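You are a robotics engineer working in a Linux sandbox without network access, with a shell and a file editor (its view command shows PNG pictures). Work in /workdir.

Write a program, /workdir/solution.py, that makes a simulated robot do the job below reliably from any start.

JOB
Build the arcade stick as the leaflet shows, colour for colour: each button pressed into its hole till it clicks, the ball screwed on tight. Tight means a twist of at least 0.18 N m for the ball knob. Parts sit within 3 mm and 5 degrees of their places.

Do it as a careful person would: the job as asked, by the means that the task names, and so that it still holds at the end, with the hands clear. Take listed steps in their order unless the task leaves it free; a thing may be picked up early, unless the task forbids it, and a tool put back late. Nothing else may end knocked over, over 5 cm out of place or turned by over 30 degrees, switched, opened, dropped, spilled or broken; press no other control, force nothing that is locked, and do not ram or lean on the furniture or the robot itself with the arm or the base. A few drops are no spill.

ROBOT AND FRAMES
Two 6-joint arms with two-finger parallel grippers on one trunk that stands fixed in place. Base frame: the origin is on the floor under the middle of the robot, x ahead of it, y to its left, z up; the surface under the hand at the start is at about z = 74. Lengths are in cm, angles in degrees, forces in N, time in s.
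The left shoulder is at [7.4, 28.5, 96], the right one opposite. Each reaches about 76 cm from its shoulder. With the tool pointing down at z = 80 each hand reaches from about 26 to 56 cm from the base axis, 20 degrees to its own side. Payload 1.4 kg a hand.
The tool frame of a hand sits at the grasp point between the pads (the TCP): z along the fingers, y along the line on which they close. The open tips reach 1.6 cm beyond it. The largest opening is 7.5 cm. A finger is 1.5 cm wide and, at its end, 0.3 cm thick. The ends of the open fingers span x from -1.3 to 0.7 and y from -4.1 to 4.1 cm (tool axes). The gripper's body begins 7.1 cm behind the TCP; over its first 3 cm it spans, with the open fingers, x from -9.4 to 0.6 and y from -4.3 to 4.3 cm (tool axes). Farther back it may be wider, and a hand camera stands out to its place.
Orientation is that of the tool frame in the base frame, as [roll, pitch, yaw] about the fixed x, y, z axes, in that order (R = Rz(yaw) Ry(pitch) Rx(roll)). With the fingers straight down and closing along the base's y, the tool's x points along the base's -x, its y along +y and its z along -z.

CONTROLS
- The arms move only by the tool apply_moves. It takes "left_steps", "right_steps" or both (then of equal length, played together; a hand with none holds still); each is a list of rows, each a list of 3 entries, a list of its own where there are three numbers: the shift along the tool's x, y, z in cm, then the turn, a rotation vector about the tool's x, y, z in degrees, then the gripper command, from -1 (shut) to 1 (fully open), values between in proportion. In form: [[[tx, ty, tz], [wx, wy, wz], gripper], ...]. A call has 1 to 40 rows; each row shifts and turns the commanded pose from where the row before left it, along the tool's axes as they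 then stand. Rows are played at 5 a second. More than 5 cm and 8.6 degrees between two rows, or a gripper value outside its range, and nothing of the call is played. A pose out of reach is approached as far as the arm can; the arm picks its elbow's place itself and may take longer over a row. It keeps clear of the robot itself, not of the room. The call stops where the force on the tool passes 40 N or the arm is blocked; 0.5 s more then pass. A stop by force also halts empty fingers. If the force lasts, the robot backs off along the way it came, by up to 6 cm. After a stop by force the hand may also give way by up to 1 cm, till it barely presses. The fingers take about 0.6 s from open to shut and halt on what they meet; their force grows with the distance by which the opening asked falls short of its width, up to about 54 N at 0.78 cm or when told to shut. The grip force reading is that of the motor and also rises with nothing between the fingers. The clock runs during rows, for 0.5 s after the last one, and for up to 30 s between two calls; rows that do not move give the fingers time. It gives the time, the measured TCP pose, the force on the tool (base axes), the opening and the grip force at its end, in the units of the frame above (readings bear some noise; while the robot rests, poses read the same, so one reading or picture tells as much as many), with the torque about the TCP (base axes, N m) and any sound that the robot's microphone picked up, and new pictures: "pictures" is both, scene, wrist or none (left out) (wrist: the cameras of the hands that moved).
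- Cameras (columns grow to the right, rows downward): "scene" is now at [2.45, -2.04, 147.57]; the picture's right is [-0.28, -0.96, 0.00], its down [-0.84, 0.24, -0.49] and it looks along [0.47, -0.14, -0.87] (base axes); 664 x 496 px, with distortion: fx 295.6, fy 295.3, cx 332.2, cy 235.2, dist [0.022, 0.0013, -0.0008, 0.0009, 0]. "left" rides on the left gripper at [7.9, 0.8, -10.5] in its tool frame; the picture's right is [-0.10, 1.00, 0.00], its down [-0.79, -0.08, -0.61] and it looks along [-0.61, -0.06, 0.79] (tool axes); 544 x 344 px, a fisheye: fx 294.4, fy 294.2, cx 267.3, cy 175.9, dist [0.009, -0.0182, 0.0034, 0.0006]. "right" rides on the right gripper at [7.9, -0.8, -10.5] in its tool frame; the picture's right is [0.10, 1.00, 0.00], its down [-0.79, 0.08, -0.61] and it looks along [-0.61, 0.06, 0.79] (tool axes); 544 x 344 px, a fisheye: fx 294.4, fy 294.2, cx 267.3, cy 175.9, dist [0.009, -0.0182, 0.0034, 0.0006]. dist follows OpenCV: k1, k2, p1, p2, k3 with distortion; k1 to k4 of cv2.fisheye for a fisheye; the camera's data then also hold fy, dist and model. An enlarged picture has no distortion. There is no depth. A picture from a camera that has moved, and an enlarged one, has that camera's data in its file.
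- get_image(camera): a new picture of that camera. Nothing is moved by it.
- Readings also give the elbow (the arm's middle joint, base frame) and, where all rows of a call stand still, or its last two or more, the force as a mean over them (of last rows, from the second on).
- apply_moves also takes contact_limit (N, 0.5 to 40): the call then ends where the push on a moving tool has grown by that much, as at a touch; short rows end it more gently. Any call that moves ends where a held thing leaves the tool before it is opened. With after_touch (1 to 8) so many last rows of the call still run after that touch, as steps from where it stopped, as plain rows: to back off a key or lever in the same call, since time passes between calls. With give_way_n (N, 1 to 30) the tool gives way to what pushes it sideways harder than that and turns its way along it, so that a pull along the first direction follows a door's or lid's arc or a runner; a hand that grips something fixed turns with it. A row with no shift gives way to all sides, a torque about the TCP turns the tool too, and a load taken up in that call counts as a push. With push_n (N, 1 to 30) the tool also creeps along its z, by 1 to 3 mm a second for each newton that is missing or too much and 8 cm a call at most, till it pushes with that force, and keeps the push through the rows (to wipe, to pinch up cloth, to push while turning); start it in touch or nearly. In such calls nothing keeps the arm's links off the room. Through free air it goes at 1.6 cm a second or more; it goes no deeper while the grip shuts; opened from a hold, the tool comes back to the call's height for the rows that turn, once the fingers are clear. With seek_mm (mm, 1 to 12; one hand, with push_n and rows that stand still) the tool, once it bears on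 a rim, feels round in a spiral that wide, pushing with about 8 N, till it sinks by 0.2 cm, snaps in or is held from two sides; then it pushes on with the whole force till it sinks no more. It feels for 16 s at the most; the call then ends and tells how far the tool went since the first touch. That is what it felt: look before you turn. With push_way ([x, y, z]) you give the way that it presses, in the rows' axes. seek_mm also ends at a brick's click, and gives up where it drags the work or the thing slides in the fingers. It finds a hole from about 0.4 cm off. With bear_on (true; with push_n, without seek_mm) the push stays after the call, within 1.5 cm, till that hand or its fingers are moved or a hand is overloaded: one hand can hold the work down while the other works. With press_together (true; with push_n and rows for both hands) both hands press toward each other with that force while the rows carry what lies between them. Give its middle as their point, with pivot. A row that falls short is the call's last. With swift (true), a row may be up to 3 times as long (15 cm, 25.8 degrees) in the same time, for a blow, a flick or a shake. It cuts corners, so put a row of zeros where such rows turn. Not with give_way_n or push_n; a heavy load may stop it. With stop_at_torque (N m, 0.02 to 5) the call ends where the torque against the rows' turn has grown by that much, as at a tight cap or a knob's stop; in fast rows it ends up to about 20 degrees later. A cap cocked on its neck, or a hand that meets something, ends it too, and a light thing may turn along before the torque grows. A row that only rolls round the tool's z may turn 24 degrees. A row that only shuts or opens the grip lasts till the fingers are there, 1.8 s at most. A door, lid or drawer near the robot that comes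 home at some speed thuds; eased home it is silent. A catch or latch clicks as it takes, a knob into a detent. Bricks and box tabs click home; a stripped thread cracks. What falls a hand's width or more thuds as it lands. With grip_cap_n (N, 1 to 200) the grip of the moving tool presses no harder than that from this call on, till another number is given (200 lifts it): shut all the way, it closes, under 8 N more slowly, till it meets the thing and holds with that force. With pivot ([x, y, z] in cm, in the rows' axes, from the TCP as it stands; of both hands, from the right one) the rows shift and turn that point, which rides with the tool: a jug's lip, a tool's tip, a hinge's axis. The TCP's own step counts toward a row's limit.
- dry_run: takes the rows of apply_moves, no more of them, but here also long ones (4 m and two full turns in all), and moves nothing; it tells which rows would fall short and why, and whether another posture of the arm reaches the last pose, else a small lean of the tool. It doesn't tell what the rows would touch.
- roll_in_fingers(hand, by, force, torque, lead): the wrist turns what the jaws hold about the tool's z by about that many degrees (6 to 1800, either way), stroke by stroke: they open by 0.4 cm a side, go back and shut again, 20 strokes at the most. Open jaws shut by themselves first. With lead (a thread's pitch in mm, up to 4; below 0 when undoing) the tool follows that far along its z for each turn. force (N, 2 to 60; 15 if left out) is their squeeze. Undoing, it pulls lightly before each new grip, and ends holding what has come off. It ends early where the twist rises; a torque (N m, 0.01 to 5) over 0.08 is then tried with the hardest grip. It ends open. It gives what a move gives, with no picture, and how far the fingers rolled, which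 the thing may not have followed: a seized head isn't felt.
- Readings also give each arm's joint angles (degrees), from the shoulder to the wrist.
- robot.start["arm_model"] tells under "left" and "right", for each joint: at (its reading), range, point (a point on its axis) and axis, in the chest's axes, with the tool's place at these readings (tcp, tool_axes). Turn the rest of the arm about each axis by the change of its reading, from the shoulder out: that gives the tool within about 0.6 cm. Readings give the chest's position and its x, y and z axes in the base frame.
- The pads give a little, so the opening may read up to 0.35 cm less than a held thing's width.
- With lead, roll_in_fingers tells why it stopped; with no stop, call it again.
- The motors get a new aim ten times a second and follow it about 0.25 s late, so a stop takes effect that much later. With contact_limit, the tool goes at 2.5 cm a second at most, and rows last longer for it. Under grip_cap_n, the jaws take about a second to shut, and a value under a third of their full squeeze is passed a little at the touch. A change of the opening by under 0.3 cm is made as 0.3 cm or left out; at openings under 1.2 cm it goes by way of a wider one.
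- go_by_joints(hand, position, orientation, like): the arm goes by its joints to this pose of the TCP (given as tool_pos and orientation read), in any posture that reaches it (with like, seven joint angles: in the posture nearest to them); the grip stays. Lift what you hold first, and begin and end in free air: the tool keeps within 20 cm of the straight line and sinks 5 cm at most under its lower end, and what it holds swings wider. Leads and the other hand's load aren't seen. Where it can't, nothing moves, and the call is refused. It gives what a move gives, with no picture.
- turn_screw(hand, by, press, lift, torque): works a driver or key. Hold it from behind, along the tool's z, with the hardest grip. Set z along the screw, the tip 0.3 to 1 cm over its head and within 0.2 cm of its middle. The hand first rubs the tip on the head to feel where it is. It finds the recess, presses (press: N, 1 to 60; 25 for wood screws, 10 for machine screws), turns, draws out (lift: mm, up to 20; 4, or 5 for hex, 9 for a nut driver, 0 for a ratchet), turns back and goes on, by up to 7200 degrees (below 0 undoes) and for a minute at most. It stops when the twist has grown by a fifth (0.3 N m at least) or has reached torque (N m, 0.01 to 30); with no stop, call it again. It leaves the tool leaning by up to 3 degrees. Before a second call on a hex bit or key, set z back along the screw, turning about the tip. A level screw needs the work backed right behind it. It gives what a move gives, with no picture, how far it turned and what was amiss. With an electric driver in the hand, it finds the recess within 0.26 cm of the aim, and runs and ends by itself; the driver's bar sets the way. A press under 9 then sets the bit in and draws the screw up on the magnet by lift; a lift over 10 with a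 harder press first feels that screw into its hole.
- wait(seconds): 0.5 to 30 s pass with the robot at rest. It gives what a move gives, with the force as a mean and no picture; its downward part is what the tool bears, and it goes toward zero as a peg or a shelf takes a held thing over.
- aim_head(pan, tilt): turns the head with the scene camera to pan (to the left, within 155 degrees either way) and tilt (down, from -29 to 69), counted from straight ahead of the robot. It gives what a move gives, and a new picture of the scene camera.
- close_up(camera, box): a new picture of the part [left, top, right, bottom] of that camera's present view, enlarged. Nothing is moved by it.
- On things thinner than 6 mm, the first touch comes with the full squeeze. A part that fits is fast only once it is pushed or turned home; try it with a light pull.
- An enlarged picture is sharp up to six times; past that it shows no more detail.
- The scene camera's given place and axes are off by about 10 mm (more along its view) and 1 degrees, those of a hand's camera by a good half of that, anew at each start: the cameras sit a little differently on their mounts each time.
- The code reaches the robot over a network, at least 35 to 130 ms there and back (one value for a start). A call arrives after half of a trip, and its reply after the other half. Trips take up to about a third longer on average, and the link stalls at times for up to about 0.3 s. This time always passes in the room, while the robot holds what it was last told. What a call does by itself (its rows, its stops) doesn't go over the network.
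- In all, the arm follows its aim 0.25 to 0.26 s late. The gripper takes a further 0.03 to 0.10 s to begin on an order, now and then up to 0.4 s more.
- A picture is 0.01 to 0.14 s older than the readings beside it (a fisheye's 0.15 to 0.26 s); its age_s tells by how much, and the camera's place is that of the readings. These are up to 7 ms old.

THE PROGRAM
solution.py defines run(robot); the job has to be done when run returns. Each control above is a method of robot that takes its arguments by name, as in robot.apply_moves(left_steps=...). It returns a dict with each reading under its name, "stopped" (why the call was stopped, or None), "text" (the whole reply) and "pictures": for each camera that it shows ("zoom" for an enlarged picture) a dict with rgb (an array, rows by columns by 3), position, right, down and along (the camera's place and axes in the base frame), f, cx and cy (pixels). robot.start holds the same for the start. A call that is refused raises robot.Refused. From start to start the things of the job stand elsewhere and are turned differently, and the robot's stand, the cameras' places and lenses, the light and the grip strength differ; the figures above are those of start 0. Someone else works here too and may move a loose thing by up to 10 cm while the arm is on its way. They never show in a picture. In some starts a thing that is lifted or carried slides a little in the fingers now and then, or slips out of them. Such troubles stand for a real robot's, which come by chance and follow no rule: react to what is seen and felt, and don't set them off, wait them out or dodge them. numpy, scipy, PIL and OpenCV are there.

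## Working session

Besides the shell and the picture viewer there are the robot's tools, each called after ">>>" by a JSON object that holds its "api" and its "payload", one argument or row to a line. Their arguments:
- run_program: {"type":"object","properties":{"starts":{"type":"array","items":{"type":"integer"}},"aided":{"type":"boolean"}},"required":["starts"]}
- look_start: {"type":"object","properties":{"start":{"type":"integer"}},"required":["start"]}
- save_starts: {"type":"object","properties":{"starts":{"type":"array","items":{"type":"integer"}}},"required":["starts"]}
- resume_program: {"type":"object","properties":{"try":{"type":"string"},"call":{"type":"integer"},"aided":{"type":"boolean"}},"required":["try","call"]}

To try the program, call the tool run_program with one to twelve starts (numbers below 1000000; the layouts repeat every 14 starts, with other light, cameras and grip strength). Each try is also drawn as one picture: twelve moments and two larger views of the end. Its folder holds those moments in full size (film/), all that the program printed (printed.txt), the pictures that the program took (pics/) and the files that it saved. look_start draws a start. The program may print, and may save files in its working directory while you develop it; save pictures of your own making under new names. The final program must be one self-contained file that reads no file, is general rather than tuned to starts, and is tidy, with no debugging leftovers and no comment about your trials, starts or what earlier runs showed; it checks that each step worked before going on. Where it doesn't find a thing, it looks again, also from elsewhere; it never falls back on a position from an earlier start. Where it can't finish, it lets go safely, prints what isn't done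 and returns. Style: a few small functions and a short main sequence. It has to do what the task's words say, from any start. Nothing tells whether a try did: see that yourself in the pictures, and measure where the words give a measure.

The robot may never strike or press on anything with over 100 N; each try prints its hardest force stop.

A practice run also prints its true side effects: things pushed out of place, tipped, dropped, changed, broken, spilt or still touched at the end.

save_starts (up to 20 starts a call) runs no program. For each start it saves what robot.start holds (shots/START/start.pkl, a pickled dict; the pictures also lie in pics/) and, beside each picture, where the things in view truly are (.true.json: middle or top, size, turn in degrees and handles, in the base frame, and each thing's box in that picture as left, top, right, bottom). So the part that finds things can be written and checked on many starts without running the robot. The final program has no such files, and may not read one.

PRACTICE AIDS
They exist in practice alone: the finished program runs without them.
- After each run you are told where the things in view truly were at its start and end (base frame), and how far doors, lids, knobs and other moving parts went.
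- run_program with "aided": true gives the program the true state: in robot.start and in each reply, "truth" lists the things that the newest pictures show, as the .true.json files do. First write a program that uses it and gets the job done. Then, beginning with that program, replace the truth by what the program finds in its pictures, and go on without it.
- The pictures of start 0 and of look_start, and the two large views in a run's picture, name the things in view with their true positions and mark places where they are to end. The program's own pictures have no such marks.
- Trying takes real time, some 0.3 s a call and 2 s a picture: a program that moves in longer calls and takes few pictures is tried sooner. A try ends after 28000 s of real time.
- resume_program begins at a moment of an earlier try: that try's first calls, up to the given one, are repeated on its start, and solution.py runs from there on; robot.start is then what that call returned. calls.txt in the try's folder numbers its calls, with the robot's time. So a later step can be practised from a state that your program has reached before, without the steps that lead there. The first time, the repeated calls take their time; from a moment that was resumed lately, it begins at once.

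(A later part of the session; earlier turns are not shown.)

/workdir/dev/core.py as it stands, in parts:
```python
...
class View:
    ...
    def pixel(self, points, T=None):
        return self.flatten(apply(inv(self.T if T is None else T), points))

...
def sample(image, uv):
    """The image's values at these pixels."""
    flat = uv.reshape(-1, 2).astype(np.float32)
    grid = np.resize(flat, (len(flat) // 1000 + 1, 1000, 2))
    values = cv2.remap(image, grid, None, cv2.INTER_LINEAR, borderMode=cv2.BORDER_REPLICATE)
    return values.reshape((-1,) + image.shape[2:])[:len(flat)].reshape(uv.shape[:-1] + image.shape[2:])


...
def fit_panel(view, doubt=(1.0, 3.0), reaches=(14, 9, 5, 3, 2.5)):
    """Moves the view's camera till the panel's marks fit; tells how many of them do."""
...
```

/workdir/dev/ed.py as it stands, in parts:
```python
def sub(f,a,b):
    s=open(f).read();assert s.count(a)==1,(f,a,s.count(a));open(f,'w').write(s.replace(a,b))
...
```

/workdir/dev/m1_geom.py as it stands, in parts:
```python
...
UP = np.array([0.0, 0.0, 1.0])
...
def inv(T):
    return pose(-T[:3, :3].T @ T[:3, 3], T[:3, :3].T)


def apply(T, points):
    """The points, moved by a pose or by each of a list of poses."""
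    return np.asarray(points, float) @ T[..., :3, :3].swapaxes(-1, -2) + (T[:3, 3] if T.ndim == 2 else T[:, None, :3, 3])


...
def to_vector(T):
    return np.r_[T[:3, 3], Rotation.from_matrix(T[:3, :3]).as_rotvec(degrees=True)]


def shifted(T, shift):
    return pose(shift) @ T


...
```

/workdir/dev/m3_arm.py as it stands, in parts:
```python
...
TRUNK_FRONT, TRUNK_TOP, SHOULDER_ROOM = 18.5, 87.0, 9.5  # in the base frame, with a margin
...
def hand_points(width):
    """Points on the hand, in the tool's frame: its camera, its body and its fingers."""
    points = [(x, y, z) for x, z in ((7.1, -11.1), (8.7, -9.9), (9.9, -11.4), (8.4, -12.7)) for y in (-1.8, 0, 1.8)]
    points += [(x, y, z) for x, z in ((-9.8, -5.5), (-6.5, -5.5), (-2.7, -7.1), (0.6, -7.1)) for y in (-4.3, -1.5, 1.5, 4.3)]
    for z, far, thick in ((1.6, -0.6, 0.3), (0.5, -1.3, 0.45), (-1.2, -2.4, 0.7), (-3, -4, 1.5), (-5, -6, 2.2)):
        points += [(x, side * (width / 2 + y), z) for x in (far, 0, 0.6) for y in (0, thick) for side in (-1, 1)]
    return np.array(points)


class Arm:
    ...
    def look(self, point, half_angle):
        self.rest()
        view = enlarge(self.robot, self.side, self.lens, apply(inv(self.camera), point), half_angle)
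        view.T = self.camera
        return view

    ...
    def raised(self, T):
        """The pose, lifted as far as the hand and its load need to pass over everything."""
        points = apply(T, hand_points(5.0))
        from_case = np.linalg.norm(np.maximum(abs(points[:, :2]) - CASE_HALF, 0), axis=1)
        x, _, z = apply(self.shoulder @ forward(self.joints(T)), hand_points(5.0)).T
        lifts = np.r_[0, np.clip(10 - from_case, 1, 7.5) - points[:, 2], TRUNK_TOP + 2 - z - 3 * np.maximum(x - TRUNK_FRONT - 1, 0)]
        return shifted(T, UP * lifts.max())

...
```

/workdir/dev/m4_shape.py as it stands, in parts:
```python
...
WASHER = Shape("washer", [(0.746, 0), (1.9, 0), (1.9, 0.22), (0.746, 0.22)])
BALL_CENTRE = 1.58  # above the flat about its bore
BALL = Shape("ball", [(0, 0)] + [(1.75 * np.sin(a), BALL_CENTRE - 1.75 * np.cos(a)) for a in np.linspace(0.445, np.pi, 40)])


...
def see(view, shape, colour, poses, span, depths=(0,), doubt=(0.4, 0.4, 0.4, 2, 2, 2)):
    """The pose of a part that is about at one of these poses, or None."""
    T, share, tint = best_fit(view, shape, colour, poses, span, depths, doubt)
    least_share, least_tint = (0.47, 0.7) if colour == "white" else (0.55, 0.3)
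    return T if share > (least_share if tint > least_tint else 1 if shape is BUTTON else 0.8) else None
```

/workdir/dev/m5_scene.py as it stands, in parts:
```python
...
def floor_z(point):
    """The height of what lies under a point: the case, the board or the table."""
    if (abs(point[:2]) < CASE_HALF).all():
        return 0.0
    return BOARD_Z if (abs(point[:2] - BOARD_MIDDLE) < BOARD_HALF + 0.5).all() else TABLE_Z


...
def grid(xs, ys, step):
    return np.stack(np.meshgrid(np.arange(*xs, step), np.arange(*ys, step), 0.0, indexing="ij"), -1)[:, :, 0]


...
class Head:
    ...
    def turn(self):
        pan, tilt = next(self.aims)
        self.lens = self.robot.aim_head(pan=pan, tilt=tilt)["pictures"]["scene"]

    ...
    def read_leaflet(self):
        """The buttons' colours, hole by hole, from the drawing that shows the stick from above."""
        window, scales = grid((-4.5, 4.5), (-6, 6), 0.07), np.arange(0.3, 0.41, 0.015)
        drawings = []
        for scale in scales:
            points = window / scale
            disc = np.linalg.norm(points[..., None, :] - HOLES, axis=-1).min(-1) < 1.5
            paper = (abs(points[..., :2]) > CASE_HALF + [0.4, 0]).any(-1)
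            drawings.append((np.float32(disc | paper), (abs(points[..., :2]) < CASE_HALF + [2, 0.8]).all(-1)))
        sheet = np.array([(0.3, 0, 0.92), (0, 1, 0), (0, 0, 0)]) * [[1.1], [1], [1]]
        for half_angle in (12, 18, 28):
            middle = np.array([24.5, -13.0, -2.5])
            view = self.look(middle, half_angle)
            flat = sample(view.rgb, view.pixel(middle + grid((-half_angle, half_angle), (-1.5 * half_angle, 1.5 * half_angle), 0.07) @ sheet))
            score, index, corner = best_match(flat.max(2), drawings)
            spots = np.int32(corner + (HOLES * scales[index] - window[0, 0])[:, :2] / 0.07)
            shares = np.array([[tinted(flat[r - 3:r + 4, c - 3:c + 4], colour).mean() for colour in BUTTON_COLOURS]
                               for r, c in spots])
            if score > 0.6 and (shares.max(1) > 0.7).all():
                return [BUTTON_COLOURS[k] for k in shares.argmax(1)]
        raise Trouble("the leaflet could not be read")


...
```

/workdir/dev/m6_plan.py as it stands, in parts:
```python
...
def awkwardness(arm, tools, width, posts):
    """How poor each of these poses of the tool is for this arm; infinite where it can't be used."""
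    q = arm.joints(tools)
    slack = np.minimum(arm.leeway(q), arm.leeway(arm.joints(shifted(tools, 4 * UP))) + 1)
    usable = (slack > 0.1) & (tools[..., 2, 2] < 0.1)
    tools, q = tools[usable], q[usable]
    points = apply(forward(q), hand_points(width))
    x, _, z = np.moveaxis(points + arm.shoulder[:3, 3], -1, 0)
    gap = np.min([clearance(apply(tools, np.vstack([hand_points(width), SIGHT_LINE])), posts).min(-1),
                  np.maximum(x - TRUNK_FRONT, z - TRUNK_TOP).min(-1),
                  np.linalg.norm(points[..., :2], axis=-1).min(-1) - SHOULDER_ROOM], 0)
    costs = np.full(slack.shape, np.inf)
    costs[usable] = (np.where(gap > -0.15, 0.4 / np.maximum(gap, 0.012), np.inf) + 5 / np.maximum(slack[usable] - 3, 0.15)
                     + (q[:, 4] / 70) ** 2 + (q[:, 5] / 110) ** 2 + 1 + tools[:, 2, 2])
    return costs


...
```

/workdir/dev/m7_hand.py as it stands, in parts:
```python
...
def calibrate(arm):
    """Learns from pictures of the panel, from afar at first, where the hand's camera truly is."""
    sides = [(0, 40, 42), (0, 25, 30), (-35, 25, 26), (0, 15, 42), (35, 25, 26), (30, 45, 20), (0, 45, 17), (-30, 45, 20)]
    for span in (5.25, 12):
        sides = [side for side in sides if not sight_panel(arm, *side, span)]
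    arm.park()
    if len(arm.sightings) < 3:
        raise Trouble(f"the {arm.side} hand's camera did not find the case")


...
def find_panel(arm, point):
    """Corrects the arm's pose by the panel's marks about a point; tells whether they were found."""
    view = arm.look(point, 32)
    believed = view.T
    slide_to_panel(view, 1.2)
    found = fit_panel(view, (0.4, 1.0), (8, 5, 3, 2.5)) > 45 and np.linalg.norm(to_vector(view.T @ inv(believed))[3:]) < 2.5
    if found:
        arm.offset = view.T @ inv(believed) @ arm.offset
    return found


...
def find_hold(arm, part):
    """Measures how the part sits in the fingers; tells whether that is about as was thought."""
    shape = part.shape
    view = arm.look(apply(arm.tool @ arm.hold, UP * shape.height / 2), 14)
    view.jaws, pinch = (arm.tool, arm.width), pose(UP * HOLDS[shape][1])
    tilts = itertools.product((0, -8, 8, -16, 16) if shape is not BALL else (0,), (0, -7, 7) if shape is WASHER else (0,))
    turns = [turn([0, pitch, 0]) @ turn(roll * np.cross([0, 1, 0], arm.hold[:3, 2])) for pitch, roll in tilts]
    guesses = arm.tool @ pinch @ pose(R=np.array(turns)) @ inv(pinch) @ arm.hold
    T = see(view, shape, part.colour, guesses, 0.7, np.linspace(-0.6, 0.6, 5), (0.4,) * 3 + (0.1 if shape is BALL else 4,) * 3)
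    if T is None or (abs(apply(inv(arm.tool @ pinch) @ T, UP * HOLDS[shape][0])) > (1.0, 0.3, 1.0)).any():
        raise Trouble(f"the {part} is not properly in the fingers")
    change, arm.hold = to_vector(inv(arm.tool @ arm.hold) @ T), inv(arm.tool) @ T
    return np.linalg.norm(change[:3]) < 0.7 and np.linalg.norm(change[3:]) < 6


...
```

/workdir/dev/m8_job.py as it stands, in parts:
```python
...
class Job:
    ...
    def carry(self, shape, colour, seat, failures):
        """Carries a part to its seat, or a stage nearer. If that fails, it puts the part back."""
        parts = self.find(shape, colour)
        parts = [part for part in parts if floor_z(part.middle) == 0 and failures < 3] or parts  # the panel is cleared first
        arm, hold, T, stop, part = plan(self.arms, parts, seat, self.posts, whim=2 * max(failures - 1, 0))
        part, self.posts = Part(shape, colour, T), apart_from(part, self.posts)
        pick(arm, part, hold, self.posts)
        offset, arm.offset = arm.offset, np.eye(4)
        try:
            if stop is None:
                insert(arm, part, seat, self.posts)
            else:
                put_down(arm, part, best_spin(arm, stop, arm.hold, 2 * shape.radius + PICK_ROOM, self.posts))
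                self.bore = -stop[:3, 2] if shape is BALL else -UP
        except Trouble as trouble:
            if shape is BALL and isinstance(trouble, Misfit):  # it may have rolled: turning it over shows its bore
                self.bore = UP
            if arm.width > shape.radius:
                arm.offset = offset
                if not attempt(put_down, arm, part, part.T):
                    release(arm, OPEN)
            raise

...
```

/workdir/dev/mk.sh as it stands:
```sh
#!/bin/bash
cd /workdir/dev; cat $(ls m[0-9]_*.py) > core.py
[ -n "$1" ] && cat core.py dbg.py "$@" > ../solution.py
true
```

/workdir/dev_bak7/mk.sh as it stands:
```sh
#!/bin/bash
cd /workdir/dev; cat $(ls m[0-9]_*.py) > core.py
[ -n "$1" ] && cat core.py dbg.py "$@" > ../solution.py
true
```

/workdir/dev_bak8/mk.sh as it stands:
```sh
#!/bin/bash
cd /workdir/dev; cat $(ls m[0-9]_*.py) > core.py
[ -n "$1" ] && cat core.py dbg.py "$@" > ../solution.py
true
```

```bash
cd /workdir/dev; cat > x.py <<'EOF'
from ed import *
sub('m1_geom.py','''    return np.asarray(points, float) @ T[..., :3, :3].swapaxes(-1, -2) + (T[:3, 3] if T.ndim == 2 else T[:, None, :3, 3])''',
'''    shift = T[:3, 3] if T.ndim == 2 else T[:, None, :3, 3]
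    return np.asarray(points, float) @ T[..., :3, :3].swapaxes(-1, -2) + shift''')
sub('m3_arm.py','''(-2.7, -7.1), (0.6, -7.1)) for y in (-4.3, -1.5, 1.5, 4.3)]''','''(-2.7, -7.1), (0.6, -7.1))
               for y in (-4.3, -1.5, 1.5, 4.3)]''')
sub('m3_arm.py','''        lifts = np.r_[0, np.clip(10 - from_case, 1, 7.5) - points[:, 2], TRUNK_TOP + 2 - z - 3 * np.maximum(x - TRUNK_FRONT - 1, 0)]
        return shifted(T, UP * lifts.max())''','''        over_table = np.clip(10 - from_case, 1, 7.5) - points[:, 2]
        over_trunk = TRUNK_TOP + 2 - z - 3 * np.maximum(x - TRUNK_FRONT - 1, 0)
        return shifted(T, UP * max(0, over_table.max(), over_trunk.max()))''')
sub('m4_shape.py','''BALL_CENTRE - 1.75 * np.cos(a)) for a in np.linspace(0.445, np.pi, 40)])''','''BALL_CENTRE - 1.75 * np.cos(a))
                                 for a in np.linspace(0.445, np.pi, 40)])''')
sub('m5_scene.py','''        for half_angle in (12, 18, 28):
            middle = np.array([24.5, -13.0, -2.5])
            view = self.look(middle, half_angle)
            flat = sample(view.rgb, view.pixel(middle + grid((-half_angle, half_angle), (-1.5 * half_angle, 1.5 * half_angle), 0.07) @ sheet))
''','''        middle = np.array([24.5, -13.0, -2.5])
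        for span in (12, 18, 28):
            view = self.look(middle, span)
            flat = sample(view.rgb, view.pixel(middle + grid((-span, span), (-1.5 * span, 1.5 * span), 0.07) @ sheet))
''')
sub('m6_plan.py','''np.inf) + 5 / np.maximum(slack[usable] - 3, 0.15)
                     + (q''','''np.inf)
                     + 5 / np.maximum(slack[usable] - 3, 0.15)
                     + (q''')
sub('m7_hand.py','''    sides = [(0, 40, 42), (0, 25, 30), (-35, 25, 26), (0, 15, 42), (35, 25, 26), (30, 45, 20), (0, 45, 17), (-30, 45, 20)]''',
'''    sides = [(0, 40, 42), (0, 25, 30), (-35, 25, 26), (0, 15, 42), (35, 25, 26),
             (30, 45, 20), (0, 45, 17), (-30, 45, 20)]''')
sub('m7_hand.py','''    found = fit_panel(view, (0.4, 1.0), (8, 5, 3, 2.5)) > 45 and np.linalg.norm(to_vector(view.T @ inv(believed))[3:]) < 2.5
    if found:
        arm.offset = view.T @ inv(believed) @ arm.offset
''','''    fitting = fit_panel(view, (0.4, 1.0), (8, 5, 3, 2.5))
    correction = view.T @ inv(believed)
    found = fitting > 45 and np.linalg.norm(to_vector(correction)[3:]) < 2.5
    if found:
        arm.offset = correction @ arm.offset
''')
sub('m7_hand.py','''    tilts = itertools.product((0, -8, 8, -16, 16) if shape is not BALL else (0,), (0, -7, 7) if shape is WASHER else (0,))
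    turns = [turn([0, pitch, 0]) @ turn(roll * np.cross([0, 1, 0], arm.hold[:3, 2])) for pitch, roll in tilts]
''','''    turns = [turn([0, pitch, 0]) @ turn(roll * np.cross([0, 1, 0], arm.hold[:3, 2]))
             for pitch in ((0,) if shape is BALL else (0, -8, 8, -16, 16))
             for roll in ((0, -7, 7) if shape is WASHER else (0,))]
''')
sub('m7_hand.py','''    T = see(view, shape, part.colour, guesses, 0.7, np.linspace(-0.6, 0.6, 5), (0.4,) * 3 + (0.1 if shape is BALL else 4,) * 3)
''','''    doubt = np.repeat([0.4, 0.1 if shape is BALL else 4], 3)
    T = see(view, shape, part.colour, guesses, 0.7, np.linspace(-0.6, 0.6, 5), doubt)
''')
sub('m8_job.py','''        parts = [part for part in parts if floor_z(part.middle) == 0 and failures < 3] or parts  # the panel is cleared first
''','''        if failures < 3:  # what lies on the panel is taken first
            parts = [part for part in parts if floor_z(part.middle) == 0] or parts
''')
EOF
python3 x.py && ./mk.sh full.py && python3 -c "import core" && awk 'length>120{print FILENAME":"FNR": "length}' m[0-9]_*.py; sed -n '/def play/,/def move/p' m3_arm.py
```

```text
    def play(self, path, pace=3.0, **options):
        """Sends the joints' aims through these angles."""
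        path = subdivided([self.sent, *path], pace)[1:]
        for first in range(0, len(path), 40):
            rows = [self.row(q) for q in path[first:first + 40]]
            self.read(self.robot.apply_moves(**{self.side + "_steps": rows}, **options))
            self.swaying = True
            why = self.reply["stopped"] or ("out of reach" if "out of reach" in self.reply["text"] else None)
            self.aim_known &= not why
            if self.reply["stopped"] or (why and np.any([row[:2] for row in rows])):  # a load may bend a still arm
                self.read(self.robot.wait(seconds=1))
                self.sent, self.aim = self.q, forward(self.q)
                raise Trouble(f"the {self.side} arm was stopped ({why})")

    def move(self, *poses):
```

>>> {"api": "run_program", "payload": {
  "starts": [107,112,113,114,115,116,117,118,119,120,121,122]
}}

```text
start 107: the program ran to its end; ended at 1753 s after 1072 calls; force stops 0; side effects: none; picture: runs/044_start107/film.png
truly, at the start (base frame, cm): arcade stick case middle [68.2, 9.6, 79.2], turned -90.0 degrees; shaft sleeve middle [46.4, 8.6, 75.3], turned -119.0 degrees; dust washer middle [61.4, 33.6, 75.8], turned -90.0 degrees; arcade button middle [41.5, -10.4, 75.4], turned -82.0 degrees; arcade button middle [37.8, 26.2, 75.4], turned -25.0 degrees; arcade button middle [45.5, 3.9, 75.4], turned 93.0 degrees; arcade button middle [44.0, 13.5, 75.4], turned 172.0 degrees; arcade button middle [62.9, -17.3, 76.3], turned -154.0 degrees; arcade button middle [54.2, 12.7, 76.3], turned -90.0 degrees; arcade button middle [37.5, 10.6, 75.4], turned 129.0 degrees; arcade button middle [47.4, -6.6, 75.4], turned -49.0 degrees; ball knob middle [65.6, -10.2, 76.6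], turned 26.0 degrees
truly, at the end (base frame, cm): arcade stick case middle [68.4, 9.6, 79.2], turned -90.0 degrees; shaft sleeve middle [68.4, 17.4, 81.2], turned -107.0 degrees; dust washer middle [68.4, 17.4, 80.0], turned -106.0 degrees; arcade button middle [70.0, 10.4, 79.3], turned -44.0 degrees; arcade button middle [66.5, 0.0, 79.3], turned -55.0 degrees; arcade button middle [71.2, 3.1, 79.3], turned 33.0 degrees; arcade button middle [70.4, -0.6, 79.3], turned 179.0 degrees; arcade button middle [66.1, 11.0, 79.3], turned -124.0 degrees; arcade button middle [67.3, 7.3, 79.3], turned -82.0 degrees; arcade button middle [67.3, 3.7, 79.3], turned 128.0 degrees; arcade button middle [71.2, 6.7, 79.3], turned -27.0 degrees; ball knob middle [68.4, 17.4, 84.1], turned 4.0 degrees
The arcade stick is built.

start 112: the program ran to its end; ended at 1464 s after 863 calls; force stops 0; side effects: none; picture: runs/044_start112/film.png
truly, at the start (base frame, cm): arcade stick case middle [58.0, -12.0, 79.2], turned -90.0 degrees; shaft sleeve middle [39.8, 0.3, 75.3], turned -46.0 degrees; dust washer middle [51.2, 12.0, 75.8], turned -90.0 degrees; arcade button middle [52.1, -38.9, 76.3], turned -165.0 degrees; arcade button middle [32.5, -2.1, 75.4], turned -154.0 degrees; arcade button middle [35.3, -16.0, 75.4], turned 177.0 degrees; arcade button middle [32.7, -8.4, 75.4], turned -164.0 degrees; arcade button middle [43.4, -42.2, 75.4], turned -12.0 degrees; arcade button middle [32.9, 16.4, 75.4], turned -71.0 degrees; arcade button middle [31.0, 6.2, 75.4], turned 93.0 degrees; arcade button middle [34.7, -37.7, 75.4], turned 161.0 degrees; ball knob middle [35.6, -27.7, 75.7], turned -142.0 degrees; arcade stick work board middle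 [57.2, -12.0, 74.8], turned -90.0 degrees
truly, at the end (base frame, cm): arcade stick case middle [58.1, -12.0, 79.2], turned -90.0 degrees; shaft sleeve middle [58.2, -4.1, 81.2], turned -31.0 degrees; dust washer middle [58.1, -4.1, 80.0], turned -113.0 degrees; arcade button middle [59.7, -11.2, 79.3], turned -135.0 degrees; arcade button middle [60.9, -14.8, 79.3], turned 146.0 degrees; arcade button middle [55.8, -10.5, 79.3], turned 155.0 degrees; arcade button middle [57.0, -17.8, 79.3], turned -156.0 degrees; arcade button middle [60.9, -18.5, 79.3], turned 70.0 degrees; arcade button middle [57.0, -14.2, 79.3], turned -145.0 degrees; arcade button middle [60.1, -22.1, 79.3], turned 64.0 degrees; arcade button middle [56.2, -21.5, 79.3], turned -154.0 degrees; ball knob middle [58.1, -4.2, 84.1], turned -159.0 degrees; teal t-shirt middle [60.2, 32.0, 75.1], its own corners (two of the hem, then the upper outer ends) [[44.5, 27.4, 74.9], [44.5, 36.6, 75.0], [54.7, 42.0, 75.0], [54.7, 21.9, 75.0]], the middle of its top edge [41.9, 32.0, 74.2], 28% lying open
The arcade stick is built.

start 113: the program ran to its end; ended at 1411 s after 868 calls; force stops 0; side effects: none; picture: runs/044_start113/film.png
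truly, at the start (base frame, cm): arcade stick case middle [58.0, -7.0, 79.2], turned -90.0 degrees; shaft sleeve middle [26.9, 2.3, 75.3], turned -164.0 degrees; dust washer middle [51.2, 17.0, 75.8], turned -90.0 degrees; arcade button middle [35.7, -29.3, 75.4], turned 176.0 degrees; arcade button middle [44.0, 15.1, 76.3], turned -90.0 degrees; arcade button middle [33.6, -11.8, 75.4], turned 115.0 degrees; arcade button middle [34.6, -3.9, 75.4], turned -37.0 degrees; arcade button middle [42.5, -26.7, 76.3], turned -148.0 degrees; arcade button middle [29.2, 15.2, 75.4], turned 95.0 degrees; arcade button middle [35.2, 4.2, 75.4], turned 62.0 degrees; arcade button middle [36.4, -21.6, 75.4], turned 81.0 degrees; ball knob middle [41.0, -39.5, 75.7], turned 51.0 degrees; arcade stick work board middle [57.2, -7.0, 74.8], turned -90.0 degrees
truly, at the end (base frame, cm): arcade stick case middle [58.2, -7.0, 79.2], turned -90.0 degrees; shaft sleeve middle [58.2, 0.8, 81.2], turned -113.0 degrees; dust washer middle [58.1, 0.7, 80.0], turned -112.0 degrees; arcade button middle [57.1, -9.3, 79.3], turned -139.0 degrees; arcade button middle [61.0, -9.9, 79.3], turned -98.0 degrees; arcade button middle [55.9, -5.6, 79.3], turned 130.0 degrees; arcade button middle [57.1, -12.9, 79.3], turned -44.0 degrees; arcade button middle [61.0, -13.5, 79.3], turned -125.0 degrees; arcade button middle [59.8, -6.2, 79.3], turned 57.0 degrees; arcade button middle [60.2, -17.2, 79.3], turned 32.0 degrees; arcade button middle [56.3, -16.6, 79.3], turned 95.0 degrees; ball knob middle [58.2, 0.8, 84.1], turned 50.0 degrees; teal t-shirt middle [60.2, 37.0, 75.1], its own corners (two of the hem, then the upper outer ends) [[44.5, 32.4, 74.9], [44.5, 41.6, 75.0], [54.7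, 47.0, 75.0], [54.7, 26.9, 75.0]], the middle of its top edge [41.9, 37.0, 74.2], 28% lying open
The arcade stick is built.

start 114: the program ran to its end; ended at 1407 s after 855 calls; force stops 0; side effects: none; picture: runs/044_start114/film.png
truly, at the start (base frame, cm): arcade stick case middle [63.6, -0.6, 79.2], turned -89.0 degrees; shaft sleeve middle [43.1, 4.1, 75.3], turned -152.0 degrees; dust washer middle [56.6, 23.3, 75.8], turned -89.0 degrees; arcade button middle [63.6, -24.8, 76.3], turned -22.0 degrees; arcade button middle [37.3, 15.1, 75.4], turned 60.0 degrees; arcade button middle [39.4, -4.3, 75.4], turned 156.0 degrees; arcade button middle [35.9, 6.1, 75.4], turned -23.0 degrees; arcade button middle [55.5, -22.0, 76.3], turned -103.0 degrees; arcade button middle [49.6, 2.4, 76.3], turned -89.0 degrees; arcade button middle [42.9, 22.7, 75.4], turned 4.0 degrees; arcade button middle [49.6, -23.2, 76.3], turned 144.0 degrees; ball knob middle [35.9, -18.2, 75.7], turned -122.0 degrees; arcade stick work board middle [62.8, -0.6, 74.8], turned -89.0 degrees
truly, at the end (base frame, cm): arcade stick case middle [63.7, -0.7, 79.2], turned -90.0 degrees; shaft sleeve middle [63.7, 7.2, 81.2], turned -147.0 degrees; dust washer middle [63.8, 7.2, 80.0], turned -112.0 degrees; arcade button middle [62.7, -2.9, 79.3], turned 7.0 degrees; arcade button middle [66.6, -3.5, 79.3], turned 53.0 degrees; arcade button middle [66.6, -7.1, 79.3], turned 133.0 degrees; arcade button middle [65.8, -10.8, 79.3], turned -53.0 degrees; arcade button middle [61.4, 0.7, 79.3], turned -87.0 degrees; arcade button middle [65.3, 0.1, 79.3], turned -60.0 degrees; arcade button middle [62.7, -6.6, 79.3], turned -18.0 degrees; arcade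 button middle [61.9, -10.2, 79.3], turned 157.0 degrees; ball knob middle [63.7, 7.1, 84.1], turned -125.0 degrees
The arcade stick is built.

start 115: the program ran to its end; ended at 1410 s after 860 calls; force stops 1, the hardest at 40 N; side effects: none; picture: runs/044_start115/film.png
truly, at the start (base frame, cm): arcade stick case middle [63.0, -7.0, 79.2], turned -90.0 degrees; shaft sleeve middle [44.7, 18.7, 75.3], turned -141.0 degrees; dust washer middle [56.2, 17.0, 75.8], turned -90.0 degrees; arcade button middle [49.1, -34.2, 76.3], turned -96.0 degrees; arcade button middle [35.9, 0.1, 75.4], turned 76.0 degrees; arcade button middle [39.7, -11.6, 75.4], turned 86.0 degrees; arcade button middle [41.3, 12.6, 75.4], turned 153.0 degrees; arcade button middle [39.8, -33.9, 75.4], turned -25.0 degrees; arcade button middle [42.4, 1.1, 75.4], turned -50.0 degrees; arcade button middle [49.8, 19.8, 76.3], turned -93.0 degrees; arcade button middle [55.6, -37.2, 75.6], turned -11.0 degrees; ball knob middle [49.5, -27.0, 76.6], turned 176.0 degrees; arcade stick work board middle [62.2, -7.0, 74.8], turned -90.0 degrees
truly, at the end (base frame, cm): arcade stick case middle [63.1, -7.0, 79.2], turned -90.0 degrees; shaft sleeve middle [63.1, 0.8, 81.2], turned -153.0 degrees; dust washer middle [63.1, 0.8, 80.0], turned -112.0 degrees; arcade button middle [62.0, -9.3, 79.3], turned -51.0 degrees; arcade button middle [65.9, -9.9, 79.3], turned 76.0 degrees; arcade button middle [65.9, -13.5, 79.3], turned 86.0 degrees; arcade button middle [65.1, -17.2, 79.3], turned 123.0 degrees; arcade button middle [60.8, -5.6, 79.3], turned 6.0 degrees; arcade button middle [64.7, -6.2, 79.3], turned -73.0 degrees; arcade button middle [62.0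, -12.9, 79.3], turned -99.0 degrees; arcade button middle [61.2, -16.6, 79.3], turned 33.0 degrees; ball knob middle [63.1, 0.8, 84.1], turned 135.0 degrees
The arcade stick is built.

start 116: the program ran to its end; ended at 1411 s after 882 calls; force stops 0; side effects: none; picture: runs/044_start116/film.png
truly, at the start (base frame, cm): arcade stick case middle [58.0, -7.0, 79.2], turned -90.0 degrees; shaft sleeve middle [39.9, 18.6, 74.7], turned 90.0 degrees; dust washer middle [51.2, 17.0, 75.8], turned -90.0 degrees; arcade button middle [32.2, -18.6, 75.4], turned 30.0 degrees; arcade button middle [45.4, 18.0, 76.3], turned -14.0 degrees; arcade button middle [32.4, -5.4, 75.4], turned -102.0 degrees; arcade button middle [35.1, -11.7, 75.4], turned 171.0 degrees; arcade button middle [37.5, -27.8, 75.4], turned -28.0 degrees; arcade button middle [36.5, 4.0, 75.4], turned 122.0 degrees; arcade button middle [35.9, 16.1, 75.4], turned 140.0 degrees; arcade button middle [44.8, -29.7, 76.3], turned 55.0 degrees; ball knob middle [56.0, -31.0, 76.6], turned -121.0 degrees; arcade stick work board middle [57.2, -7.0, 74.8], turned -90.0 degrees
truly, at the end (base frame, cm): arcade stick case middle [58.2, -7.0, 79.2], turned -90.0 degrees; shaft sleeve middle [58.2, 0.7, 81.2], turned -3.0 degrees; dust washer middle [58.2, 0.7, 80.0], turned -109.0 degrees; arcade button middle [57.1, -9.3, 79.3], turned 23.0 degrees; arcade button middle [56.2, -16.6, 79.3], turned -36.0 degrees; arcade button middle [60.9, -13.5, 79.3], turned -109.0 degrees; arcade button middle [57.0, -12.9, 79.3], turned 163.0 degrees; arcade button middle [55.9, -5.6, 79.3], turned -12.0 degrees; arcade button middle [59.8, -6.2, 79.3], turned 107.0 degrees; arcade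 button middle [60.1, -17.2, 79.3], turned 103.0 degrees; arcade button middle [61.0, -9.9, 79.3], turned 92.0 degrees; ball knob middle [58.2, 0.8, 84.1], turned -135.0 degrees; teal t-shirt middle [60.2, 37.0, 75.1], its own corners (two of the hem, then the upper outer ends) [[44.5, 32.4, 74.9], [44.5, 41.6, 75.0], [54.7, 47.0, 75.0], [54.7, 26.9, 75.0]], the middle of its top edge [41.9, 37.0, 74.2], 28% lying open
The arcade stick is built.

start 117: the program ran to its end; ended at 1406 s after 862 calls; force stops 0; side effects: none; picture: runs/044_start117/film.png
truly, at the start (base frame, cm): arcade stick case middle [58.0, -2.0, 79.2], turned -90.0 degrees; shaft sleeve middle [31.5, 23.0, 75.3], turned 140.0 degrees; dust washer middle [51.2, 22.0, 75.8], turned -90.0 degrees; arcade button middle [33.8, -23.3, 75.4], turned 29.0 degrees; arcade button middle [35.3, -3.0, 75.4], turned 152.0 degrees; arcade button middle [30.6, 3.4, 75.4], turned 178.0 degrees; arcade button middle [29.3, 13.2, 75.4], turned 37.0 degrees; arcade button middle [37.8, -13.7, 75.4], turned -83.0 degrees; arcade button middle [44.0, 1.2, 76.3], turned -90.0 degrees; arcade button middle [45.1, 20.4, 76.3], turned 71.0 degrees; arcade button middle [30.8, -9.2, 75.4], turned 117.0 degrees; ball knob middle [51.1, -27.0, 76.6], turned 116.0 degrees; arcade stick work board middle [57.2, -2.0, 74.8], turned -90.0 degrees
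truly, at the end (base frame, cm): arcade stick case middle [58.1, -2.0, 79.2], turned -90.0 degrees; shaft sleeve middle [58.0, 5.8, 81.2], turned 152.0 degrees; dust washer middle [58.1, 5.8, 80.0], turned -113.0 degrees; arcade button middle [57.0, -4.3, 79.3], turned 73.0 degrees; arcade button middle [60.9, -4.9, 79.3], turned 145.0 degrees; arcade button middle [60.9, -8.5, 79.3], turned 147.0 degrees; arcade button middle [60.1, -12.2, 79.3], turned 0.0 degrees; arcade button middle [55.8, -0.6, 79.3], turned -68.0 degrees; arcade button middle [59.7, -1.2, 79.3], turned -105.0 degrees; arcade button middle [57.0, -7.9, 79.3], turned 87.0 degrees; arcade button middle [56.2, -11.6, 79.3], turned 95.0 degrees; ball knob middle [58.1, 5.8, 84.1], turned 108.0 degrees; teal t-shirt middle [60.2, 42.0, 75.1], its own corners (two of the hem, then the upper outer ends) [[44.5, 37.4, 74.9], [44.5, 46.6, 75.0], [54.7, 52.0, 75.0], [54.7, 31.9, 75.0]], the middle of its top edge [41.9, 42.0, 74.2], 28% lying open
The arcade stick is built.

start 118: the program ran to its end; ended at 1474 s after 871 calls; force stops 0; side effects: none; picture: runs/044_start118/film.png
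truly, at the start (base frame, cm): arcade stick case middle [63.0, -2.0, 79.2], turned -90.0 degrees; shaft sleeve middle [50.6, -1.4, 76.2], turned 1.0 degrees; dust washer middle [56.2, 22.0, 75.8], turned -90.0 degrees; arcade button middle [37.8, -14.7, 75.4], turned -171.0 degrees; arcade button middle [30.0, 8.1, 75.4], turned -73.0 degrees; arcade button middle [49.0, -5.1, 76.3], turned -90.0 degrees; arcade button middle [48.1, 19.5, 76.3], turned -34.0 degrees; arcade button middle [40.3, -20.5, 75.4], turned -114.0 degrees; arcade button middle [42.3, 0.8, 75.4], turned -99.0 degrees; arcade button middle [35.5, 4.8, 75.4], turned 176.0 degrees; arcade button middle [49.3, -26.8, 76.3], turned -166.0 degrees; ball knob middle [56.4, -26.8, 76.6], turned 156.0 degrees; arcade stick work board middle [62.2, -2.0, 74.8], turned -90.0 degrees
truly, at the end (base frame, cm): arcade stick case middle [63.1, -2.1, 79.2], turned -90.0 degrees; shaft sleeve middle [63.2, 5.7, 81.2], turned 10.0 degrees; dust washer middle [63.2, 5.7, 80.0], turned -113.0 degrees; arcade button middle [62.0, -4.3, 79.3], turned -157.0 degrees; arcade button middle [65.9, -4.9, 79.3], turned -89.0 degrees; arcade button middle [65.9, -8.6, 79.3], turned -105.0 degrees; arcade button middle [62.0, -8.0, 79.3], turned -49.0 degrees; arcade button middle [60.8, -0.6, 79.3], turned -100.0 degrees; arcade button middle [64.7, -1.3, 79.3], turned -114.0 degrees; arcade button middle [65.1, -12.2, 79.3], turned 151.0 degrees; arcade button middle [61.2, -11.6, 79.3], turned -144.0 degrees; ball knob middle [63.1, 5.7, 84.1], turned 136.0 degrees
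The arcade stick is built.

start 119: the program ran to its end; ended at 1381 s after 807 calls; force stops 0; side effects: none; picture: runs/044_start119/film.png
truly, at the start (base frame, cm): arcade stick case middle [58.0, -7.0, 79.2], turned -90.0 degrees; shaft sleeve middle [34.6, 5.7, 75.3], turned -70.0 degrees; dust washer middle [51.2, 17.0, 75.8], turned -90.0 degrees; arcade button middle [51.6, -38.6, 75.4], turned 166.0 degrees; arcade button middle [31.1, 0.1, 75.4], turned -148.0 degrees; arcade button middle [37.4, -3.9, 75.4], turned -95.0 degrees; arcade button middle [22.9, 4.6, 75.4], turned 91.0 degrees; arcade button middle [31.7, -25.3, 75.4], turned -172.0 degrees; arcade button middle [43.8, 16.3, 76.3], turned 173.0 degrees; arcade button middle [31.9, -10.1, 75.4], turned -123.0 degrees; arcade button middle [43.3, -29.6, 76.3], turned -62.0 degrees; ball knob middle [50.4, -31.6, 76.6], turned 120.0 degrees; teal t-shirt middle [60.2, 37.0, 75.1], its own corners (two of the hem, then the upper outer ends) [[44.5, 32.4, 74.9], [44.5, 41.6, 75.0], [54.7, 47.0, 75.0], [54.7, 26.9, 75.0]], the middle of its top edge [41.9, 37.0, 74.2], 28% lying open; arcade stick work board middle [57.2, -7.0, 74.8], turned -90.0 degrees
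truly, at the end (base frame, cm): arcade stick case middle [58.1, -7.1, 79.2], turned -90.0 degrees; shaft sleeve middle [58.2, 0.7, 81.2], turned -80.0 degrees; dust washer middle [58.1, 0.7, 80.0], turned -112.0 degrees; arcade button middle [59.7, -6.3, 79.3], turned -164.0 degrees; arcade button middle [60.9, -9.9, 79.3], turned -164.0 degrees; arcade button middle [60.9, -13.6, 79.3], turned -104.0 degrees; arcade button middle [57.0, -13.0, 79.3], turned -8.0 degrees; arcade button middle [55.8, -5.7, 79.3], turned 173.0 degrees; arcade button middle [57.0, -9.3, 79.3], turned 158.0 degrees; arcade button middle [60.1, -17.2, 79.3], turned -139.0 degrees; arcade button middle [56.2, -16.6, 79.3], turned -32.0 degrees; ball knob middle [58.2, 0.7, 84.1], turned 113.0 degrees; teal t-shirt middle [60.2, 37.0, 75.1], its own corners (two of the hem, then the upper outer ends) [[44.5, 32.4, 74.9], [44.5, 41.6, 75.0], [54.7, 47.0, 75.0], [54.7, 26.9, 75.0]], the middle of its top edge [41.9, 37.0, 74.2], 28% lying open
The arcade stick is built.

start 120: the program ran to its end; ended at 1514 s after 899 calls; force stops 0; side effects: none; picture: runs/044_start120/film.png
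truly, at the start (base frame, cm): arcade stick case middle [68.0, 8.0, 79.2], turned -90.0 degrees; shaft sleeve middle [38.4, 18.6, 75.3], turned -154.0 degrees; dust washer middle [61.2, 32.0, 75.8], turned -90.0 degrees; arcade button middle [45.6, -2.3, 75.4], turned 81.0 degrees; arcade button middle [54.7, 34.1, 76.3], turned 90.0 degrees; arcade button middle [46.2, 5.3, 75.4], turned 60.0 degrees; arcade button middle [56.3, 27.1, 76.3], turned 0.0 degrees; arcade button middle [46.9, -20.0, 75.4], turned 112.0 degrees; arcade button middle [41.6, 12.2, 75.4], turned 68.0 degrees; arcade button middle [46.8, 21.1, 75.4], turned 48.0 degrees; arcade button middle [46.9, -9.5, 75.4], turned 59.0 degrees; ball knob middle [56.5, -17.5, 76.6], turned 174.0 degrees
truly, at the end (base frame, cm): arcade stick case middle [68.2, 7.9, 79.2], turned -90.0 degrees; shaft sleeve middle [68.2, 15.8, 81.2], turned -149.0 degrees; dust washer middle [68.3, 15.7, 80.0], turned -113.0 degrees; arcade button middle [69.8, 8.7, 79.3], turned 97.0 degrees; arcade button middle [71.0, 5.1, 79.3], turned 67.0 degrees; arcade button middle [71.0, 1.4, 79.3], turned 74.0 degrees; arcade button middle [67.1, 2.0, 79.3], turned -30.0 degrees; arcade button middle [65.9, 9.4, 79.3], turned 143.0 degrees; arcade button middle [67.1, 5.7, 79.3], turned 83.0 degrees; arcade button middle [70.2, -2.2, 79.3], turned 32.0 degrees; arcade button middle [66.3, -1.6, 79.3], turned 59.0 degrees; ball knob middle [68.3, 15.7, 84.1], turned 149.0 degrees
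The arcade stick is built.

start 121: the program ran to its end; ended at 1826 s after 1047 calls; force stops 0; side effects: none; picture: runs/044_start121/film.png
truly, at the start (base frame, cm): arcade stick case middle [68.2, 9.6, 79.2], turned -90.0 degrees; shaft sleeve middle [46.4, 8.6, 75.3], turned -119.0 degrees; dust washer middle [61.4, 33.6, 75.8], turned -90.0 degrees; arcade button middle [41.5, -10.4, 75.4], turned -82.0 degrees; arcade button middle [37.8, 26.2, 75.4], turned -25.0 degrees; arcade button middle [45.5, 3.9, 75.4], turned 93.0 degrees; arcade button middle [44.0, 13.5, 75.4], turned 172.0 degrees; arcade button middle [62.9, -17.3, 76.3], turned -154.0 degrees; arcade button middle [54.2, 12.7, 76.3], turned -90.0 degrees; arcade button middle [37.5, 10.6, 75.4], turned 129.0 degrees; arcade button middle [47.4, -6.6, 75.4], turned -49.0 degrees; ball knob middle [65.6, -10.2, 76.6], turned 26.0 degrees
truly, at the end (base frame, cm): arcade stick case middle [68.3, 9.6, 79.2], turned -90.0 degrees; shaft sleeve middle [68.3, 17.4, 81.2], turned -109.0 degrees; dust washer middle [68.4, 17.4, 80.0], turned -109.0 degrees; arcade button middle [69.9, 10.4, 79.3], turned -44.0 degrees; arcade button middle [66.4, 0.0, 79.3], turned -54.0 degrees; arcade button middle [71.1, 3.1, 79.3], turned 40.0 degrees; arcade button middle [67.2, 3.7, 79.3], turned 164.0 degrees; arcade button middle [66.0, 11.0, 79.3], turned -124.0 degrees; arcade button middle [67.2, 7.3, 79.3], turned -98.0 degrees; arcade button middle [70.3, -0.6, 79.3], turned 101.0 degrees; arcade button middle [71.1, 6.7, 79.3], turned -27.0 degrees; ball knob middle [68.3, 17.4, 84.1], turned 28.0 degrees
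The arcade stick is built.

start 122: the program ran to its end; ended at 1444 s after 864 calls; force stops 0; side effects: none; picture: runs/044_start122/film.png
truly, at the start (base frame, cm): arcade stick case middle [58.0, -7.0, 79.2], turned -90.0 degrees; shaft sleeve middle [36.6, 11.1, 75.3], turned 70.0 degrees; dust washer middle [51.2, 17.0, 75.8], turned -90.0 degrees; arcade button middle [33.8, -27.2, 75.4], turned -156.0 degrees; arcade button middle [44.5, 19.0, 76.3], turned 140.0 degrees; arcade button middle [44.0, -10.1, 76.3], turned -90.0 degrees; arcade button middle [37.1, -0.5, 75.4], turned -21.0 degrees; arcade button middle [43.6, -25.6, 76.3], turned 93.0 degrees; arcade button middle [30.8, -4.8, 75.4], turned -10.0 degrees; arcade button middle [27.5, 1.1, 75.4], turned -161.0 degrees; arcade button middle [56.1, -32.0, 76.3], turned -8.0 degrees; ball knob middle [41.9, -36.5, 75.7], turned -118.0 degrees; arcade stick work board middle [57.2, -7.0, 74.8], turned -90.0 degrees
truly, at the end (base frame, cm): arcade stick case middle [58.1, -7.0, 79.2], turned -90.0 degrees; shaft sleeve middle [58.2, 0.7, 81.2], turned 53.0 degrees; dust washer middle [58.2, 0.7, 80.0], turned -120.0 degrees; arcade button middle [57.0, -9.3, 79.3], turned -179.0 degrees; arcade button middle [56.2, -16.6, 79.3], turned 110.0 degrees; arcade button middle [60.9, -13.5, 79.3], turned -83.0 degrees; arcade button middle [60.1, -17.2, 79.3], turned -29.0 degrees; arcade button middle [55.8, -5.6, 79.3], turned 115.0 degrees; arcade button middle [59.7, -6.2, 79.3], turned -39.0 degrees; arcade button middle [57.0, -12.9, 79.3], turned -176.0 degrees; arcade button middle [60.9, -9.9, 79.3], turned 46.0 degrees; ball knob middle [58.2, 0.8, 84.1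], turned -76.0 degrees; teal t-shirt middle [60.2, 37.0, 75.1], its own corners (two of the hem, then the upper outer ends) [[44.5, 32.4, 74.9], [44.5, 41.6, 75.0], [54.7, 47.0, 75.0], [54.7, 26.9, 75.0]], the middle of its top edge [41.9, 37.0, 74.2], 28% lying open
The arcade stick is built.
```

```bash
cd /workdir/runs; for s in 107 112 113 114 115 116 117 118 119 120 121 122; do echo "## $s $(grep -E '^  (left|right) [0-9]' 044_start$s/dbg.txt | awk '{printf "%s %s; ", $1,$2}') last strokes: $(grep '^    stroke' 044_start$s/dbg.txt | tail -4 | awk '{printf "%s/%s ", $2,$4}')"; grep -E "Setback|!!|sight_panel" 044_start$s/dbg.txt | grep -v "heard" | cut -c1-130; done; ls 044_start112/film | head -20
```

```text
## 107 left 5; right 4;  last strokes: 0.21/36 0.90/40 0.32/40 0.35/44 
>>> Setback: the right hand has no room there.
## 112 left 5; right 7;  last strokes: 0.20/36 0.28/40 0.49/44 0.38/44 
>>> Setback: the green button is not where it was.
## 113 left 5; right 5;  last strokes: 0.05/25 0.36/25 0.49/40 0.49/40 
## 114 left 5; right 5;  last strokes: 0.09/25 0.16/25 0.45/36 0.46/36 
>>> Setback: the green button is not where it was.
## 115 left 4; right 5;  last strokes: 0.04/25 0.21/25 0.39/36 1.00/36 
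   !! 256 apply_moves ['stopped in row 1 (right hand): the force on the tool passed its limit at 40 N (the readings are from after
## 116 left 5; right 5;  last strokes: 0.12/25 0.17/25 0.59/36 0.48/36 
## 117 left 6; right 6;  last strokes: 0.02/25 0.27/25 0.46/36 0.39/36 
## 118 left 5; right 5;  last strokes: 0.03/25 0.37/25 0.44/36 0.42/36 
>>> Setback: the white button is not where it was.
## 119 left 5; right 7;  last strokes: 0.24/25 0.49/36 0.20/36 0.68/40 
## 120 left 5; right 4;  last strokes: 0.14/25 0.21/25 0.68/40 0.54/40 
## 121 left 5; right 4;  last strokes: 0.07/25 0.26/25 0.46/36 0.35/36 
>>> Setback: the red button is not where it was.
## 122 left 5; right 7;  last strokes: 0.25/36 0.44/40 0.26/40 0.37/44 
00_0s.png
01_43s.png
02_87s.png
03_142s.png
04_234s.png
05_332s.png
06_523s.png
07_687s.png
08_848s.png
09_1047s.png
10_1229s.png
11_1464s.png
```

View /workdir/runs/044_start121/film.png

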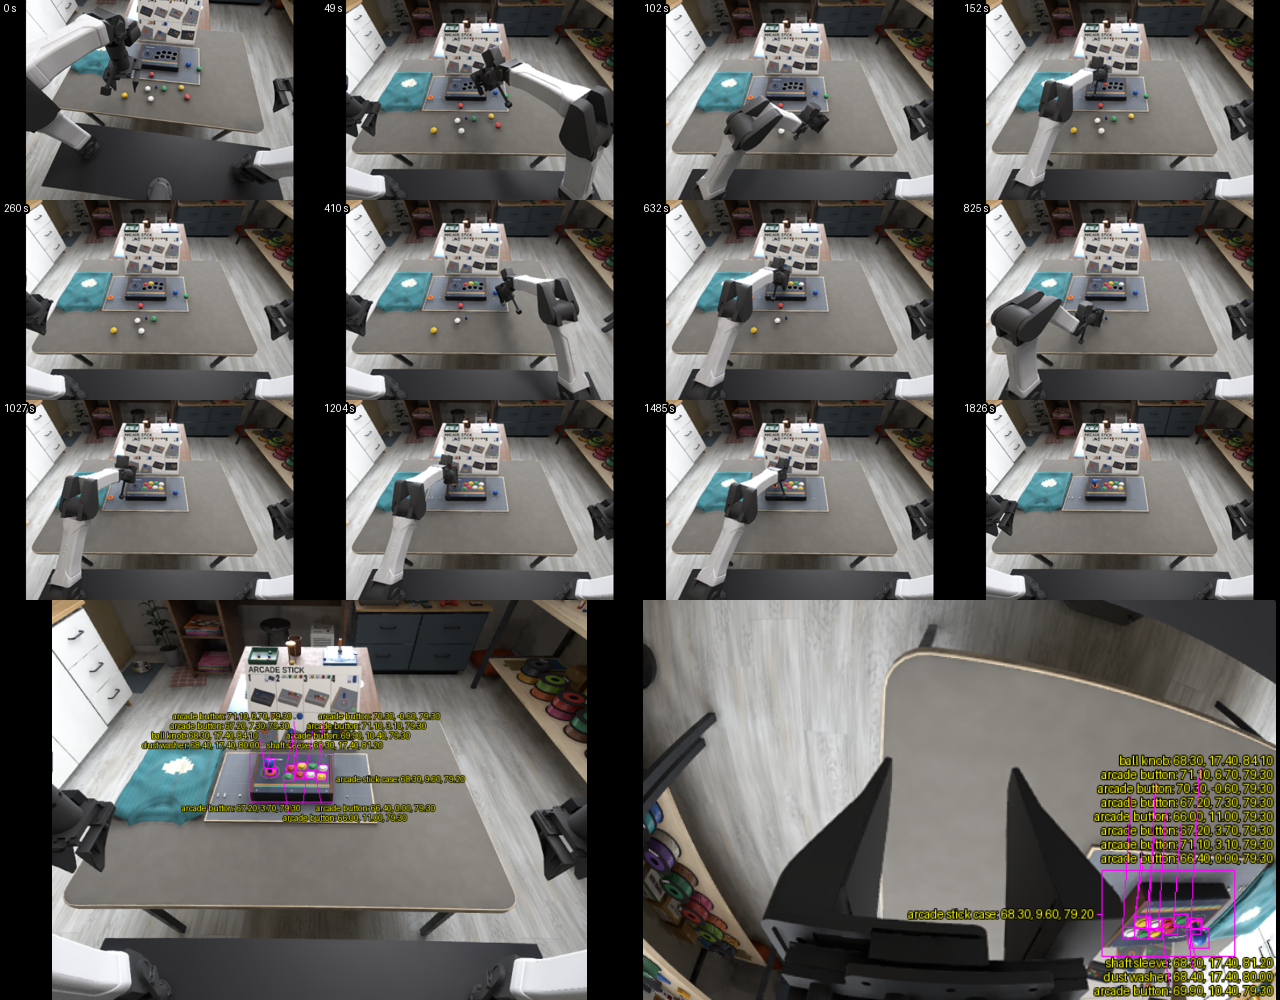

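```bash
cd /workdir/dev; ./mk.sh; cp core.py ../solution.py; wc -l ../solution.py; python3 -m py_compile ../solution.py && echo ok; grep -n "open(\|dbg\|pickle\|imwrite\|truth" ../solution.py
```

```text
1479 ../solution.py
ok
```

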